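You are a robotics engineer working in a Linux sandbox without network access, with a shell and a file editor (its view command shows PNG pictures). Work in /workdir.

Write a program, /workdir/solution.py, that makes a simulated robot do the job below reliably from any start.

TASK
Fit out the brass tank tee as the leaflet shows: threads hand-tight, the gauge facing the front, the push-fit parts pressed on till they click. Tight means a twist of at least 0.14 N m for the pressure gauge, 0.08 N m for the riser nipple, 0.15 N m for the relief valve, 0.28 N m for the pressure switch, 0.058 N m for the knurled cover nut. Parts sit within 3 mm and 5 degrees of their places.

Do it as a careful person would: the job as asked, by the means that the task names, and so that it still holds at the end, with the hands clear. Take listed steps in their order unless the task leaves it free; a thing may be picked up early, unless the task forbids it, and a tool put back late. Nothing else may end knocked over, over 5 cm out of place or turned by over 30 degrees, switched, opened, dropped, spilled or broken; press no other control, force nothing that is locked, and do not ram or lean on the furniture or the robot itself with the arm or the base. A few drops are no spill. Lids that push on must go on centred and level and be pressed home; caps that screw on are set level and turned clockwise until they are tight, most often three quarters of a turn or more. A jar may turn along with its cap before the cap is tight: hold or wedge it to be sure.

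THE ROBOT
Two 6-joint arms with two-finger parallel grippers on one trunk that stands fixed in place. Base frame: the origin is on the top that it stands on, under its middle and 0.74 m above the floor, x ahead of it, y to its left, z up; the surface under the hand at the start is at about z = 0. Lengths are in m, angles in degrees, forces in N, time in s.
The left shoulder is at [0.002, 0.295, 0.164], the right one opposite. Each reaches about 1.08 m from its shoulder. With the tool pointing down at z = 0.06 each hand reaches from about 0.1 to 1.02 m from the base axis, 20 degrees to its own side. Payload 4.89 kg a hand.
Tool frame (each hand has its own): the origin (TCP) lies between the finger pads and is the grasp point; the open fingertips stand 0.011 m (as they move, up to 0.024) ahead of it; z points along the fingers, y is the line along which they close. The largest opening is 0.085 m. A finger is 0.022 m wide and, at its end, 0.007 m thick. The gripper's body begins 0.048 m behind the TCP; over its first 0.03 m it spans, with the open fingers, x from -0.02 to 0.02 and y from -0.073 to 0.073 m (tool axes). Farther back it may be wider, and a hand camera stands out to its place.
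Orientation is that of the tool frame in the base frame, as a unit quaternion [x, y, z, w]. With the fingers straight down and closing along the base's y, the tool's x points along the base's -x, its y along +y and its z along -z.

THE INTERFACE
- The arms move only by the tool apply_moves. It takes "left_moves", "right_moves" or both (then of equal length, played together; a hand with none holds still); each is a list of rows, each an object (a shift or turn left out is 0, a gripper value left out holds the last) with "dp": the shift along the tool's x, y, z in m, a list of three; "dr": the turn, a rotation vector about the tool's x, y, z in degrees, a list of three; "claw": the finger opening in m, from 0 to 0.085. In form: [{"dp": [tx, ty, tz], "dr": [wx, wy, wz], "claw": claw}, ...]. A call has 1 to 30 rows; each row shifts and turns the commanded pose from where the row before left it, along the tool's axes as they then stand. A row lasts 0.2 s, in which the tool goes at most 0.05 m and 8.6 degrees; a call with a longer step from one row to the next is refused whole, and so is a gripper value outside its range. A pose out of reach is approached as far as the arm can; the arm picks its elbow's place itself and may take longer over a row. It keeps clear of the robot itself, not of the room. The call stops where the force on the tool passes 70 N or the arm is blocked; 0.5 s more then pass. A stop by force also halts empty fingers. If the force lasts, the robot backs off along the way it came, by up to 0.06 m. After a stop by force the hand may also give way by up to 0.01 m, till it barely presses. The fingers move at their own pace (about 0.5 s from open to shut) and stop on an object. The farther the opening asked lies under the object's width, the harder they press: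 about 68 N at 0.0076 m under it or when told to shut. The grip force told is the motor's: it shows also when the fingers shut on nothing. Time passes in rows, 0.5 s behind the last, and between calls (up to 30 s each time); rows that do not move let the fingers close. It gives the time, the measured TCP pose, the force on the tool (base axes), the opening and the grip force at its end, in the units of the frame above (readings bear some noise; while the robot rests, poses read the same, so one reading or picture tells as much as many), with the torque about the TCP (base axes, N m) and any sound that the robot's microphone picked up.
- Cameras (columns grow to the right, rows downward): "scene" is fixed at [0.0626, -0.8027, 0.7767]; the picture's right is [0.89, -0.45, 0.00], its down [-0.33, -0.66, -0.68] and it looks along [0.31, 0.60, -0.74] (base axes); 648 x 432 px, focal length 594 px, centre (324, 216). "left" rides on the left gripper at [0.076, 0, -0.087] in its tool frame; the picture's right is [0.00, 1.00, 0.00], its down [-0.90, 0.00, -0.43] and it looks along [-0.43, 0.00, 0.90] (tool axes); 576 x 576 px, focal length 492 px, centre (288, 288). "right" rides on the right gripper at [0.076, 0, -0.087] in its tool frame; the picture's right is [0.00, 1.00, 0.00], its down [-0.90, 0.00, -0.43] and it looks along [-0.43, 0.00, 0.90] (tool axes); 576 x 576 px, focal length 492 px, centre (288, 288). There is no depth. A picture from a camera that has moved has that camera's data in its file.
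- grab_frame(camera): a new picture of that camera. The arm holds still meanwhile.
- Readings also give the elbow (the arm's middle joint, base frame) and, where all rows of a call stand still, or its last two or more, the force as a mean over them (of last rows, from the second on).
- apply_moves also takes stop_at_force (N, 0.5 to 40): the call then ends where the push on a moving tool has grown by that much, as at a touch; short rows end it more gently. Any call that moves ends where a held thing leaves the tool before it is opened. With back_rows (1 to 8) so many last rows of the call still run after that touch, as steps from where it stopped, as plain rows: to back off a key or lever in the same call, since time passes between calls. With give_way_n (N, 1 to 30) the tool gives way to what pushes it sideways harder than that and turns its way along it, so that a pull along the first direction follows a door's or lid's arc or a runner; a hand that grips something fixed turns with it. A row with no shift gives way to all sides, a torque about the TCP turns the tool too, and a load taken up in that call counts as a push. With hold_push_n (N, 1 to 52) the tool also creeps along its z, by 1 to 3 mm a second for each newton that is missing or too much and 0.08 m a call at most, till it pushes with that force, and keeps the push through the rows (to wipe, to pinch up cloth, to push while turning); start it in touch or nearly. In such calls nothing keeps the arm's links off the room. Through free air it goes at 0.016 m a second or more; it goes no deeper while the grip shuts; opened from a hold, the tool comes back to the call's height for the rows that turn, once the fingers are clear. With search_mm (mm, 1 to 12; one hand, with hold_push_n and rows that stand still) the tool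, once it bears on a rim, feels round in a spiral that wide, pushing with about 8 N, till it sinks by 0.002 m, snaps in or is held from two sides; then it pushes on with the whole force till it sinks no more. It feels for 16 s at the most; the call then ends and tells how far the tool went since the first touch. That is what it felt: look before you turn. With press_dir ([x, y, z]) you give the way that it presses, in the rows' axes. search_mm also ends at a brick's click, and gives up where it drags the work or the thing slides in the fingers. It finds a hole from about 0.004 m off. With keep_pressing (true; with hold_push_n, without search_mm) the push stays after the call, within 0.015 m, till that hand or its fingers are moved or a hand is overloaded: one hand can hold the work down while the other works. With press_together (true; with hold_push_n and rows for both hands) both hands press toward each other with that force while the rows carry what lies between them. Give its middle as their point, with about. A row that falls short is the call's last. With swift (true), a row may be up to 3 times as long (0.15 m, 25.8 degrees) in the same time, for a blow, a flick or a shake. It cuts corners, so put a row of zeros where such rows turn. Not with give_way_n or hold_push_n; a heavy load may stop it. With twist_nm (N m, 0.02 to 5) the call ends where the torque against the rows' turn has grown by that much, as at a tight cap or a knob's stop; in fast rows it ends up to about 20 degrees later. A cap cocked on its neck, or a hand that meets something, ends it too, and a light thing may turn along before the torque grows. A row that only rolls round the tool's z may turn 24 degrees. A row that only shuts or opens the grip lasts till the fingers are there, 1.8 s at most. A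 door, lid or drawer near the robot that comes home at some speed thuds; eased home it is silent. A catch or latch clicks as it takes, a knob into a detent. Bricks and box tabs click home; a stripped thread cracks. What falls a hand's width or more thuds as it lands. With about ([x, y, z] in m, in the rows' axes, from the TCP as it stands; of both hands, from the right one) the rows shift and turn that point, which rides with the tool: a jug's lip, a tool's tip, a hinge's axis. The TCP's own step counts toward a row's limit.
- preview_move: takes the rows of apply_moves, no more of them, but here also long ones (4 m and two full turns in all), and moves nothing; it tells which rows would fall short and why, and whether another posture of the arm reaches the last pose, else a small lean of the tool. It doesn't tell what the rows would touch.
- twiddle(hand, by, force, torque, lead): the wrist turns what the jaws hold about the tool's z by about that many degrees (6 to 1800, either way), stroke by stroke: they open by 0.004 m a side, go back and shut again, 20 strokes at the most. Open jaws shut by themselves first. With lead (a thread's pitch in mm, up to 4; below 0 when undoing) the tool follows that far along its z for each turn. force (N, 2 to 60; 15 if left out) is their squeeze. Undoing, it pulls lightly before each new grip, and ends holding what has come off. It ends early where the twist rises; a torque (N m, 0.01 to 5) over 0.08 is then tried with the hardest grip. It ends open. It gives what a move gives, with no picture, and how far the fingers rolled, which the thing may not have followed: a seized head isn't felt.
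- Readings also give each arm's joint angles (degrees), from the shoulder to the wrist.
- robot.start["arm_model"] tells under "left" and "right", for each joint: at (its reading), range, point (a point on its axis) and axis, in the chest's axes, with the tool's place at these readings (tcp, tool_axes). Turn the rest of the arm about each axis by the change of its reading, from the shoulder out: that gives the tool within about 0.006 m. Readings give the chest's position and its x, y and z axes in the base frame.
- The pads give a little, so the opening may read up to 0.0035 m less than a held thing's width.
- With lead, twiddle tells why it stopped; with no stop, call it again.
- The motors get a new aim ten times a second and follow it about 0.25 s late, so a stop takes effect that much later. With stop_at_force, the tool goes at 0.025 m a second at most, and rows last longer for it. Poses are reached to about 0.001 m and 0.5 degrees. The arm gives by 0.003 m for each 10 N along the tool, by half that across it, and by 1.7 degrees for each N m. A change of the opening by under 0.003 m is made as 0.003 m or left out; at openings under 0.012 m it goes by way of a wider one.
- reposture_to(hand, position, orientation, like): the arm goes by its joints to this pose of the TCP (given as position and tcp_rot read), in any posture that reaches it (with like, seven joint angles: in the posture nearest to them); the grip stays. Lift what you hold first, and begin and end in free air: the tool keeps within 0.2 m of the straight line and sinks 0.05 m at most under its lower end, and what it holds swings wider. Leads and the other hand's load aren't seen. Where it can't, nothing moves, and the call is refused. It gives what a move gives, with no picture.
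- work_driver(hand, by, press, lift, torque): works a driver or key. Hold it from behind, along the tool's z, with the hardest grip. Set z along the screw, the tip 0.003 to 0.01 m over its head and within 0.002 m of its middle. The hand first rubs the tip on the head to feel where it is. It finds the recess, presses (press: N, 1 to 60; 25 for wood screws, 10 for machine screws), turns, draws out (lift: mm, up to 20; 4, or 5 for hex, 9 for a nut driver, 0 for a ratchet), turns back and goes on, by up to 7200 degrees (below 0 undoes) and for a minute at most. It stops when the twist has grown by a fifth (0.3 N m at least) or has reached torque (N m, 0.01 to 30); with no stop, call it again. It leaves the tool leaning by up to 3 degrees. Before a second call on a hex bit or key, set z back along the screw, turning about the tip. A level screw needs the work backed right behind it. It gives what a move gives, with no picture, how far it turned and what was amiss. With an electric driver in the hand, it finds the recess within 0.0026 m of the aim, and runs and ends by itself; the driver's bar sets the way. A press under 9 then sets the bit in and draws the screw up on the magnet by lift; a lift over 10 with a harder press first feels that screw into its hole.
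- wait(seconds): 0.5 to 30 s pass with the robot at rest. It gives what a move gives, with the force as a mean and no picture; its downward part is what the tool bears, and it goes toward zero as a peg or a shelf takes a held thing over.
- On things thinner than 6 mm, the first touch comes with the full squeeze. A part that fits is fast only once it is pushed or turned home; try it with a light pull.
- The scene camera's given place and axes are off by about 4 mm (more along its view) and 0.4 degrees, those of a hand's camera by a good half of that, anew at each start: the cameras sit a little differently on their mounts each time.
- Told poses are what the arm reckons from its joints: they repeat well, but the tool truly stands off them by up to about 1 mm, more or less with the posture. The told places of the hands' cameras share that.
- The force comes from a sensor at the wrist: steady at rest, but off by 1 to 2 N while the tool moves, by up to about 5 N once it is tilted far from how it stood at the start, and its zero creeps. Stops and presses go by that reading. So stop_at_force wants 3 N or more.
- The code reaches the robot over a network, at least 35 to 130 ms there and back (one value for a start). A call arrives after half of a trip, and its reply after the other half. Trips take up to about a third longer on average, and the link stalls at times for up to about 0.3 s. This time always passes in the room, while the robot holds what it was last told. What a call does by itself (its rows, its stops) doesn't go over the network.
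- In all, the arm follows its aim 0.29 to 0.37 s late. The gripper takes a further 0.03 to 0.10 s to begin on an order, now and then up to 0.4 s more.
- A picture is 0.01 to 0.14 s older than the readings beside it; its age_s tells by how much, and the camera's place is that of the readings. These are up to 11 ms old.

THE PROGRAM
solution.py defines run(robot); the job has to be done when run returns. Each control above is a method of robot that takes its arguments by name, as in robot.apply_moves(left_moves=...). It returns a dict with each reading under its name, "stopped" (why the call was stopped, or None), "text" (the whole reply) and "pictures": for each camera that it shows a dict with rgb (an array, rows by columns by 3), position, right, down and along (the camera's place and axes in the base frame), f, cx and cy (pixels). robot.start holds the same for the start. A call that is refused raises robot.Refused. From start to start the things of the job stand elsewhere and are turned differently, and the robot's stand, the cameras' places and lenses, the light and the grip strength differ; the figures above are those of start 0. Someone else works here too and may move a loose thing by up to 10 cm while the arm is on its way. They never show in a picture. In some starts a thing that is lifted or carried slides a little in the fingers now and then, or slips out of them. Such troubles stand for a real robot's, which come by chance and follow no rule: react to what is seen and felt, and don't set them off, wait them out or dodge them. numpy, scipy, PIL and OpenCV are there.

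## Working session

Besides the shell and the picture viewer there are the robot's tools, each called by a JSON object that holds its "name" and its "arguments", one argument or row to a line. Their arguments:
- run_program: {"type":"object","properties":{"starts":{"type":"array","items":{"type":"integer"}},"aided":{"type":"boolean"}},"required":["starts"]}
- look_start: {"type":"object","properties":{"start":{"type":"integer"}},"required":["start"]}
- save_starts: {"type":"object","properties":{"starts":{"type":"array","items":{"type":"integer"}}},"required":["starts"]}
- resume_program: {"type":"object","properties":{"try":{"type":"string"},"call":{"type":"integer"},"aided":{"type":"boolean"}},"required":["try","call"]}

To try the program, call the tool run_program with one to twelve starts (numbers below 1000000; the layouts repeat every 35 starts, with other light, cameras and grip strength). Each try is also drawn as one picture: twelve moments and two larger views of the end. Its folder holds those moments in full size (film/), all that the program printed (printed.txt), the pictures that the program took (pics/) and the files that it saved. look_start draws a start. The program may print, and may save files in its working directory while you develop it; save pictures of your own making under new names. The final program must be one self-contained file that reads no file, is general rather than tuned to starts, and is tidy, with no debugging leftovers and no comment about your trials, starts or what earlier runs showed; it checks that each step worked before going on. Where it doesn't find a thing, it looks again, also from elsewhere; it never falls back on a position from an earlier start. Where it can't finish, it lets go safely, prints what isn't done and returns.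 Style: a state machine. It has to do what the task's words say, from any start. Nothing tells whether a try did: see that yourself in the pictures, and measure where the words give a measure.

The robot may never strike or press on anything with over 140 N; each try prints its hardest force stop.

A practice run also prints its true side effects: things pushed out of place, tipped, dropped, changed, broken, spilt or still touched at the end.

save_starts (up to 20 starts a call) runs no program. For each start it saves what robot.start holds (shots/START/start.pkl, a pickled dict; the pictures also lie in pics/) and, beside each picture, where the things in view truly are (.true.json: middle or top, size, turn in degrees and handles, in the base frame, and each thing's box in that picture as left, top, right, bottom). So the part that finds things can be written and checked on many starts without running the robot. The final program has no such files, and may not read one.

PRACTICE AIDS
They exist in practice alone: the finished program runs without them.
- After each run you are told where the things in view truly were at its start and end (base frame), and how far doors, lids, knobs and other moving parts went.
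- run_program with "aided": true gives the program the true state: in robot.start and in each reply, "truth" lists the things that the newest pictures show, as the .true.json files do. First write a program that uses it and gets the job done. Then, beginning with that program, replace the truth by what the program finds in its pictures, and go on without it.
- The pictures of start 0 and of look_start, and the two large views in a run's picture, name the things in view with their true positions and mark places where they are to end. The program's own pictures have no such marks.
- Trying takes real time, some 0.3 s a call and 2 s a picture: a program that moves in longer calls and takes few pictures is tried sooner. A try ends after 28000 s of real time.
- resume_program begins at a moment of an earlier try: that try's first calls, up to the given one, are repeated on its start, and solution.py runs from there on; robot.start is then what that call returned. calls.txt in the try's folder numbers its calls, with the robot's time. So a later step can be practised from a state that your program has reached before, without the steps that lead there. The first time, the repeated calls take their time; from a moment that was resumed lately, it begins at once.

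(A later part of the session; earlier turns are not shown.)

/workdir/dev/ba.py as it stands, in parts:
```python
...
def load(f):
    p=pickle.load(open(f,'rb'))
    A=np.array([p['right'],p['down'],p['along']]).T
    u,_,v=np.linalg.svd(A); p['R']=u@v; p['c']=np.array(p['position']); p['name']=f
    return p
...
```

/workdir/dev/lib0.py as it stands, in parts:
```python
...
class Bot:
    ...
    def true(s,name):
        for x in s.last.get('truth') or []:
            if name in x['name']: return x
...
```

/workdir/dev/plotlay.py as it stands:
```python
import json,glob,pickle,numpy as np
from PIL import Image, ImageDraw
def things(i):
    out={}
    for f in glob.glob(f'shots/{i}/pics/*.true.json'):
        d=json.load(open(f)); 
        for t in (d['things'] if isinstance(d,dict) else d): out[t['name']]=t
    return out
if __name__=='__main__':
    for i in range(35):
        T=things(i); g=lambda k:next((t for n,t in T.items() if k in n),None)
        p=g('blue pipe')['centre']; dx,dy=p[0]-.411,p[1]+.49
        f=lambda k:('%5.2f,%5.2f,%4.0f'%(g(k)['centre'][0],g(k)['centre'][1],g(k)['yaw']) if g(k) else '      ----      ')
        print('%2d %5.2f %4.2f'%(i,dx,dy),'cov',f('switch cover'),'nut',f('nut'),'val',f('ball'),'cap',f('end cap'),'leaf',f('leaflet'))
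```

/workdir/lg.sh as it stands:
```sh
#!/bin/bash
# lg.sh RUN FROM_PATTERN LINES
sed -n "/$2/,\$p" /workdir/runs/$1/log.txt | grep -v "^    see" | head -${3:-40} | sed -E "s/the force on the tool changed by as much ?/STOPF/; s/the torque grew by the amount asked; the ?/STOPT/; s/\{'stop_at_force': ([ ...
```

```bash
cd /workdir/dev; cat fake.py t2.py; ls ../shots | head -50 | tr '\n' ' '; ls ../shots/5 ../shots/5/pics; python3 -c "
import json;print(json.load(open('../shots/5/pics/000_scene.true.json')))" | cut -c1-1200
```

```text
"""Kinematic stand-in for the robot: tests the planner offline."""
import sys,pickle,json,glob,os,time,traceback,numpy as np
sys.path.insert(0,'/workdir/dev')
import plotlay
from scipy.spatial.transform import Rotation
class Fake:
    class Refused(Exception): pass
    def __init__(s,i,G):
        s.G=G; s.start=pickle.load(open(f'/workdir/shots/{i}/start.pkl','rb')); cwd=os.getcwd(); os.chdir('/workdir'); T=plotlay.things(i); os.chdir(cwd)
        f=f'/workdir/dev/layouts.json'
        if os.path.exists(f): T={**json.load(open(f)).get(str(i),{}),**T}
        s.start['truth']=list(T.values()); s.r=dict(s.start); s.n=0
        s.A={h:G['Arm'](s.start['arm_model'][h],np.array(s.start['chest position'])) for h in('left','right')}
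        s.P={h:s.A[h].forward(s.A[h].joints(s.r[h+'_joint angles']))[0][0] for h in s.A}
    def apply_moves(s,**k):
        G=s.G; s.n+=1
        for h in s.A:
            rows=k.get(h+'_moves') or []
            assert len(rows)<=30
            for r in rows:
                dp,dr=np.array(r.get('dp',[0,0,0.])),np.array(r.get('dr',[0,0,0.]))
                if np.linalg.norm(dp)>.05 or np.linalg.norm(dr)>(24 if np.abs(dr[:2]).max()<1e-6 and np.abs(dp).max()<1e-6 else 8.6): raise s.Refused(f'long row {dp} {dr}')
                s.P[h]=s.P[h]@G['shift'](*dp)@G['turn'](dr,1); s.r['t']=round(s.r['t']+.2,1)
                if 'claw' in r: s.r[h+'_grip_width']=r['claw'] or 0.034
            old=G['JOINT_RANGE'].copy(); G['JOINT_RANGE'][0]-=4; G['JOINT_RANGE'][1]+=4
            q=s.A[h].solve(s.P[h])[0]; G['JOINT_RANGE'][:]=old; assert not np.isnan(q).any(),'unreachable'
            sd=s.A[h].side; s.r[h+'_joint angles']=[sd*q[0],q[1],0,q[2],q[3],90-sd*q[4],sd*q[5]]
            s.r[h+'_position']=s.P[h][:3,3].round(4).tolist(); s.r[h+'_tcp_rot']=Rotation.from_matrix(s.P[h][:3,:3]).as_quat().tolist()
        s.r['t']=round(s.r['t']+.5,1); s.r['stopped']=None; return dict(s.r)
    def grab_frame(s,camera): return {'pictures':{camera:{'rgb':np.zeros((4,4,3),np.uint8)}},'truth':s.start['truth']}
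if __name__=='__main__':
    os.makedirs('/tmp/fk',exist_ok=True); os.chdir('/tmp/fk')
    for i in map(int,sys.argv[1:]):
        G={'__name__':'sol'}; import types; m=types.ModuleType('sol'); sys.modules['sol']=m; G=m.__dict__
        exec(compile(open('/workdir/solution.py').read(),'/workdir/solution.py','exec'),G); G['dump']=lambda c:0
        t=time.time(); r=Fake(i,G)
        try: G['run'](r); res='ok'
        except Exception as e: res=traceback.format_exc()[-300:] if not isinstance(e,G['Setback']) else repr(e)
        print(i,res,r.n,r.r['t'],round(time.time()-t,1),'|',open('log.txt').read().replace('\n','; ')[:300])
from off2 import *
cell,P=pic('024_start72',68)
for s in STEPS:
    t=cell.things[s.part]; keep=t.pose; out=[]
    for r in t.shape.rests:
        t.pose=shift(.45,.33)@turn(Z,40)@r; n=0; t0=time.time()
        while n<4 and t.pose[2,2]<.97:
            pl=next(moving_plans(cell,s),None); n+=1
            if not pl: n=9; break
            t.pose=pl.goal
        out.append(f"{r[2,:3].round(1).tolist()}:{n}".replace(' ','').replace('0.','.').replace('.0','0')+(f'({time.time()-t0:.0f}s)' if time.time()-t0>3 else ''))
    print(s.part,*out); t.pose=keep
0 1 10 11 12 13 14 15 16 17 18 19 2 20 21 22 23 24 25 26 27 28 29 3 30 31 32 33 34 4 5 6 7 8 9 ../shots/5:
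pics
start.pkl

../shots/5/pics:
000_left.json
000_left.png
000_left.true.json
000_right.json
000_right.png
000_right.true.json
000_scene.json
000_scene.png
000_scene.true.json
{'time_s': 0.0, 'things': [{'name': 'switch cover', 'centre': [0.504, -0.587, 0.026], 'size': [0.086, 0.056, 0.052], 'yaw': 156.0, 'tilt': 0, 'foot_top_z': [0.0, 0.052], 'box': [475, 236, 525, 275]}, {'name': 'pressure gauge', 'centre': [0.216, 0.09, 0.067], 'size': [0.054, 0.023, 0.076], 'yaw': -90.0, 'tilt': 0, 'foot_top_z': [0.029, 0.105], 'box': [219, 143, 238, 168]}, {'name': 'relief valve', 'centre': [0.373, 0.09, 0.067], 'size': [0.027, 0.037, 0.075], 'yaw': -90.0, 'tilt': 0, 'foot_top_z': [0.029, 0.104], 'box': [273, 124, 284, 148]}, {'name': 'riser nipple', 'centre': [0.296, 0.09, 0.057], 'size': [0.014, 0.014, 0.102], 'yaw': -90.0, 'tilt': 0, 'foot_top_z': [0.006, 0.108]}, {'name': 'pressure switch', 'centre': [0.246, -0.49, 0.064], 'size': [0.086, 0.056, 0.088], 'yaw': -90.0, 'tilt': 0, 'foot_top_z': [0.02, 0.108], 'box': [366, 255, 412, 296]}, {'name': 'knurled cover nut', 'centre': [0.038, -0.538, 0.008], 'size': [0.016, 0.016, 0.016], 'yaw': -178.0, 'tilt': 0, 'foot_top_z': [0.0, 0.016], 'box': [325, 347, 333, 357]}, {'name': 'push-fit ball valve', 'centre': [0.111, -0.007, 0.019], 'size': [0.048, 0.052, 0.082], 'yaw': -155.0, 'tilt': 90, 'foot_top_z': [-0.011, 0.049]
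```

```bash
cd /workdir/dev; cat plotlay.py | head -30; ls *.json; cat rnd.py | head -30; python3 - <<'E'
import pickle,numpy as np
s=pickle.load(open('/workdir/shots/5/start.pkl','rb'))
print(s['arm_model']['right']['range'])
E
```

```text
import json,glob,pickle,numpy as np
from PIL import Image, ImageDraw
def things(i):
    out={}
    for f in glob.glob(f'shots/{i}/pics/*.true.json'):
        d=json.load(open(f)); 
        for t in (d['things'] if isinstance(d,dict) else d): out[t['name']]=t
    return out
if __name__=='__main__':
    for i in range(35):
        T=things(i); g=lambda k:next((t for n,t in T.items() if k in n),None)
        p=g('blue pipe')['centre']; dx,dy=p[0]-.411,p[1]+.49
        f=lambda k:('%5.2f,%5.2f,%4.0f'%(g(k)['centre'][0],g(k)['centre'][1],g(k)['yaw']) if g(k) else '      ----      ')
        print('%2d %5.2f %4.2f'%(i,dx,dy),'cov',f('switch cover'),'nut',f('nut'),'val',f('ball'),'cap',f('end cap'),'leaf',f('leaflet'))
from off2 import *
import re
def rounds(run):
    return {m[1]:eval(m[2]) for m in re.finditer(r'ROUND (.*?) (\[.*\])',open(f'/workdir/runs/{run}/log.txt').read())}
def true_tee(run):
    p=data(run)['pics'][-1]['things']['tee'][0]; return shift(.3165+.05*round((p[0,3]-.3165)/.05),.05*round(p[1,3]/.05))
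def true_pose(run,name,n=-1):
    T=true_tee(run); last=data(run)['pics'][n]; k=last['known']
    if name=='tee': return T
    if name in RACKS: return T@shift(.03,.29 if 'left' in name else -.29)
    for r,(c,slots) in RACKS.items():
        if name in slots: return true_pose(run,r)@slots[name]
    if name=='valve': return last['things']['valve'][0]
    return shift(*k[name]['centre'][:2])@turn(Z,k[name]['yaw']+90)
if __name__=='__main__':
    size=int(sys.argv[1]); ims=[]
    for a in sys.argv[2:]:
        if 'start' in a: run=a; continue
        name=a.replace('_',' ')
        for n in (rounds(run)[name]*2)[:6]:
            cell,P=pic(run,n); t=cell.things[name]; O=cell.scenery(t); p=true_pose(run,name)
            ims.append(crop(P,t.shape,[p],size,pad=1.15,label=f'{a} {n} {P.support(t.shape,p,O):.2f}',others=O))
    save(ims,6); print("ok")
[[-170.0, 170.0], [-95.0, 112.0], [0.0, 0.0], [2.0, 164.0], [-66.0, 273.0], [-170.0, 170.0], [-175.0, 175.0]]ls: cannot access '*.json': No such file or directory
```

```bash
cd /workdir/dev; cat exp_catch.py | cut -c1-220; cd ..; ./lg.sh 027_start72 "^start_thread nipple" 30 170
```

```text
# ---- experiment: when does a thread catch?
def _insert(job):
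    hand = job.hand; rng = np.random.default_rng(1); fails = 0
    tool = job.goal @ inverse(job.thing.hold)
    def z(): return f'{job.height() * 1000:.1f}'
    def probe(deg=-10):
        r = hand.joints[5]; s = job.turn_part(deg, 1, twist_nm=0.12); return bool(s), f'{hand.joints[5] - r:.1f}'
    for k in range(30):
        off = rng.uniform(-0.0008, 0.0008, 2); t = shift(*off) @ tool; out = [k, 'AB'[k % 2], (off * 1000).round(1)]
        hand.line(shift(z=0.014) @ t, 0.01)
        if k % 2 == 0:
            hand.line(shift(z=-0.01) @ t, 0.002, stop_at_force=4); out += ['f4', z()]
            hand.line(shift(z=-job.height() - 0.005) @ hand.pose, 0.002, stop_at_force=10); out += ['f10', z()]
        else:
            hand.follow([hand.pose] * 12, hold_push_n=8); out += ['h8', z(), hand.reading('ft_force')]
        start = hand.pose
        ok, a = probe(); out += ['probe', ok, a]
        if not ok and job.height() < 0.0065:
            hand.line(start); fails += 1
            for remedy in [('fwd', 'push', 'up'), ('push', 'up', 'fwd'), ('up', 'fwd', 'push')][fails % 3]:
                if remedy == 'fwd':
                    job.turn_part(20, 2); ok, a = probe(-30)
                elif remedy == 'push':
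                    hand.follow([hand.pose] * 8, hold_push_n=15); ok, a = probe()
                else:
                    hand.line(shift(z=0.003) @ hand.pose); hand.line(shift(z=-0.01) @ hand.pose, 0.002, stop_at_force=4); ok, a = probe()
                out += ['|', remedy, z(), ok, a]
                if ok: break
                hand.line(start)
        s = hand.line(shift(z=0.012) @ hand.pose, 0.002, stop_at_force=25); out += ['lift', 'fast' if s else 'free', z()]
        if s:
            job.turn_part(-6, 1, twist_nm=0.2); s = hand.line(shift(z=0.012) @ hand.pose, 0.002, stop_at_force=35); out += ['lift', 'fast' if s else 'free', z()]
        say('CYCLE', *out)
        if s: break
    job.steps.clear(); return None
_insert.__name__ = 'insert'
Job.insert = _insert
_old_look = Job.look_around
def _look(job):
    for hand in job.cell.hands: hand.grip(0.085)
    survey(job.cell, job.album); job.surveyed = True
    if job.cell.things['tee'].pose[0, 3] < 0.29: job.steps[:] = job.steps[2:]
    return job.find
Job.look_around = _look
start_thread nipple right t=323 real=333
 . r {search: 8} p[0.2662,-0.0585,0.1643] r-1.6 F[24.1,-57.9,9.7] M0.08 w0.0137 ["right joints allow a turn about the tools z of: [170.0,-170.0]",: [-0.0001,0.001,-0.0006
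 . r t0.22 p[0.266,-0.059,0.1641] r38.0 F[22.5,-55.8,9.9] M0.08 w0.0131 
 . r f7 p[0.2661,-0.0594,0.164] r37.7 F[0.0,-2.6,1.0] M0.04 w0.0131 STOPF
tighten nipple right t=347 real=363
 . r t0.22 p[0.2675,-0.0601,0.1628] r52.3 F[9.2,5.2,-0.2] M0.03 w0.0131 
 . r t0.22 p[0.2659,-0.0613,0.1626] r130.5 F[2.8,-2.6,-0.4] M0.05 w0.0131 
 . r t0.22 p[0.2653,-0.0612,0.1626] r163.1 F[0.4,0.9,-0.6] M0.04 w0.0131 
 . r t0.22 p[0.2653,-0.0612,0.1626] r165.3 F[0.5,0.8,-4.3] M0.05 w0.0131 
 . r t0.22 p[0.2675,-0.0602,0.1625] r57.0 F[5.3,4.7,-0.3] M0.05 w0.0131 
 . r t0.22 p[0.2653,-0.0611,0.1621] r160.3 F[0.4,0.4,-3.1] M0.06 w0.0131 
 . r t0.22 p[0.2646,-0.0599,0.1634] r-131.8 F[-0.7,4.0,-0.5] M0.05 w0.0131 
 . r t0.22 p[0.2646,-0.0599,0.1634] r-129.6 F[-1.1,8.5,-0.5] M0.06 w0.0131 
 . r t0.22 p[0.2667,-0.0608,0.1626] r94.3 F[4.9,1.1,0.2] M0.05 w0.0131 
 . r t0.22 p[0.2651,-0.0608,0.1626] r166.2 F[0.3,1.1,-0.1] M0.05 w0.0131 
 . r t0.22 p[0.2647,-0.0598,0.164] r-136.4 F[0.1,0.9,-0.1] M0.17 w0.0131 
 . r t0.22 p[0.2641,-0.0588,0.1639] r-103.7 F[-0.4,7.9,-0.5] M0.24 w0.0137 
 . r t0.22 p[0.2643,-0.0589,0.1639] r-101.6 F[0.0,7.8,-0.8] M0.2 w0.0137 
 . r t0.22 p[0.2656,-0.0589,0.164] r119.1 F[3.5,4.0,-0.8] M0.31 w0.0131 
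 . r t0.22 p[0.2658,-0.0601,0.1639] r166.1 F[3.7,-0.1,-0.5] M0.22 w0.0137 
 . r t0.22 p[0.2659,-0.0597,0.1651] r-151.2 F[-0.6,-0.4,0.0] M-0.14 w0.0131 STOPT
 . r t0.22 p[0.2666,-0.0598,0.1653] r-148.3 F[1.7,0.8,-0.2] M-0.11 w0.0137 STOPT
release nipple right t=462 real=467
check nipple right t=465 real=468
 fit 30 L0.71 s0.81 [0.1 0.1 0. ] [-0. -0. -0.] [266.3 -59.9 72. ] y-0.1  true [0.266,-0.06,0.122] y6 t0 z0.072
find relief right t=465 real=469
choose_grip relief None t=465 real=469
 plan True grip [ 0. 0. 79.] y-60.0 up[ 0. 0. -1.] goal [ 266.2 -145. 72. ] y-0.1 
pick relief left t=465 real=469
 fit 31 L0.52 s0.69 [3.9 2. 0. ] [ 0. -0. 0.3] [376.6 190.3 29. ] y0.2  true [0.373,0.19,0.067] y0 t0 z0.029
```

```bash
cd /workdir; for r in 027_start72 027_start108 027_start48 027_start180; do for p in gauge nipple relief switch; do echo "$r $p: $(./lg.sh $r "^tighten $p" 60 200 | sed '/^check/{n;q}' | grep -E '^ \. |fit' | tail -6 | sed -E 's/ \. [lr] t[0-9.]+ p\[[^]]*\] //; s/F\[[^]]*\] //; s/w0\.[0-9]+//; s/ fit [0-9]+ L[0-9.]+ s[0-9.]+ \[[^]]*\] \[[^]]*\] \[[^]]*\]/vis/; s/true \[[^]]*\]/true/' | tr '\n' ';')"; done; done
```

```text
027_start72 gauge: r152.1 M0.07  ;r166.1 M0.03  ;r166.0 M0.06  ;r117.2 M0.14  ;r140.0 M0.0  STOPT;vis y-0.2  true y0 t0 z0.072;
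027_start72 nipple: r-101.6 M0.2  ;r119.1 M0.31  ;r166.1 M0.22  ;r-151.2 M-0.14  STOPT;r-148.3 M-0.11  STOPT;vis y-0.1  true y6 t0 z0.072;
027_start72 relief: r46.2 M0.04  ;r44.0 M0.04  ;r-166.2 M0.03  ;r19.2 M0.09  ;r-3.4 M-0.09  STOPT;vis y0.0  true y0 t0 z0.072;
027_start72 switch: r-51.5 M0.07  ;r-166.0 M0.07  ;r-15.6 M0.16  ;r-44.8 M0.05  STOPT;r-44.8 M0.1  STOPT;vis y-1.6  true y-6 t0 z0.164;
027_start108 gauge: r152.4 M0.04  ;r166.3 M0.04  ;r166.2 M0.03  ;r117.5 M0.1  ;r139.6 M0.02  STOPT;vis y-0.3  true y0 t0 z0.072;
027_start108 nipple: r-129.5 M0.03  ;r94.5 M0.02  ;r166.6 M0.02  ;r-136.5 M0.05  ;r-115.1 M-0.01  STOPT;vis y-0.3  true y0 t0 z0.072;
027_start108 relief: r115.9 M0.01  ;r166.4 M0.01  ;r-49.8 M0.0  ;r34.2 M-0.01  ;r118.4 M0.01  ;r166.2 M0.0  ;
027_start108 switch: r-49.1 M0.08  ;r-51.3 M0.07  ;r-166.5 M0.07  ;r-16.3 M0.21  ;r-38.4 M0.1  STOPT;vis y-0.5  true y0 t0 z0.164;
027_start48 gauge: r143.6 M0.03  ;r166.1 M0.02  ;r166.4 M0.02  ;r108.4 M0.07  ;r131.1 M0.0  STOPT;vis y-1.2  true y0 t0 z0.072;
027_start48 nipple: r-94.0 M0.0  ;r-166.2 M-0.01  ;r138.1 M0.03  ;r107.4 M-0.06  STOPT;r106.7 M-0.13  STOPT;vis y-45.1  true y-45 t0 z0.072;
027_start48 relief: r43.8 M0.02  ;r42.8 M0.02  ;r-165.9 M-0.02  ;r17.9 M0.1  ;r-4.0 M-0.08  STOPT;vis y0.8  true y1 t0 z0.072;
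027_start48 switch: r-49.9 M0.05  ;r-52.0 M0.05  ;r-166.4 M0.05  ;r-16.8 M0.2  ;r-39.1 M0.13  STOPT;vis y0.1  true y0 t0 z0.164;
027_start180 gauge: r-50.2 M0.0  ;r-165.9 M-0.01  ;r-166.2 M-0.02  ;r-14.9 M0.0  ;r-37.7 M-0.08  STOPT;vis y-1.2  true y0 t0 z0.072;
027_start180 nipple: r102.1 M0.15  ;r-118.7 M0.22  ;r-166.3 M0.11  ;r158.6 M-0.13  STOPT;r157.3 M-0.14  STOPT;vis y0.0  true y0 t0 z0.072;
027_start180 relief: r51.3 M-0.04  ;r48.9 M-0.01  ;r-166.2 M-0.05  ;r23.7 M0.02  ;r1.2 M-0.12  STOPT;vis y0.1  true y0 t0 z0.072;
027_start180 switch: 
```

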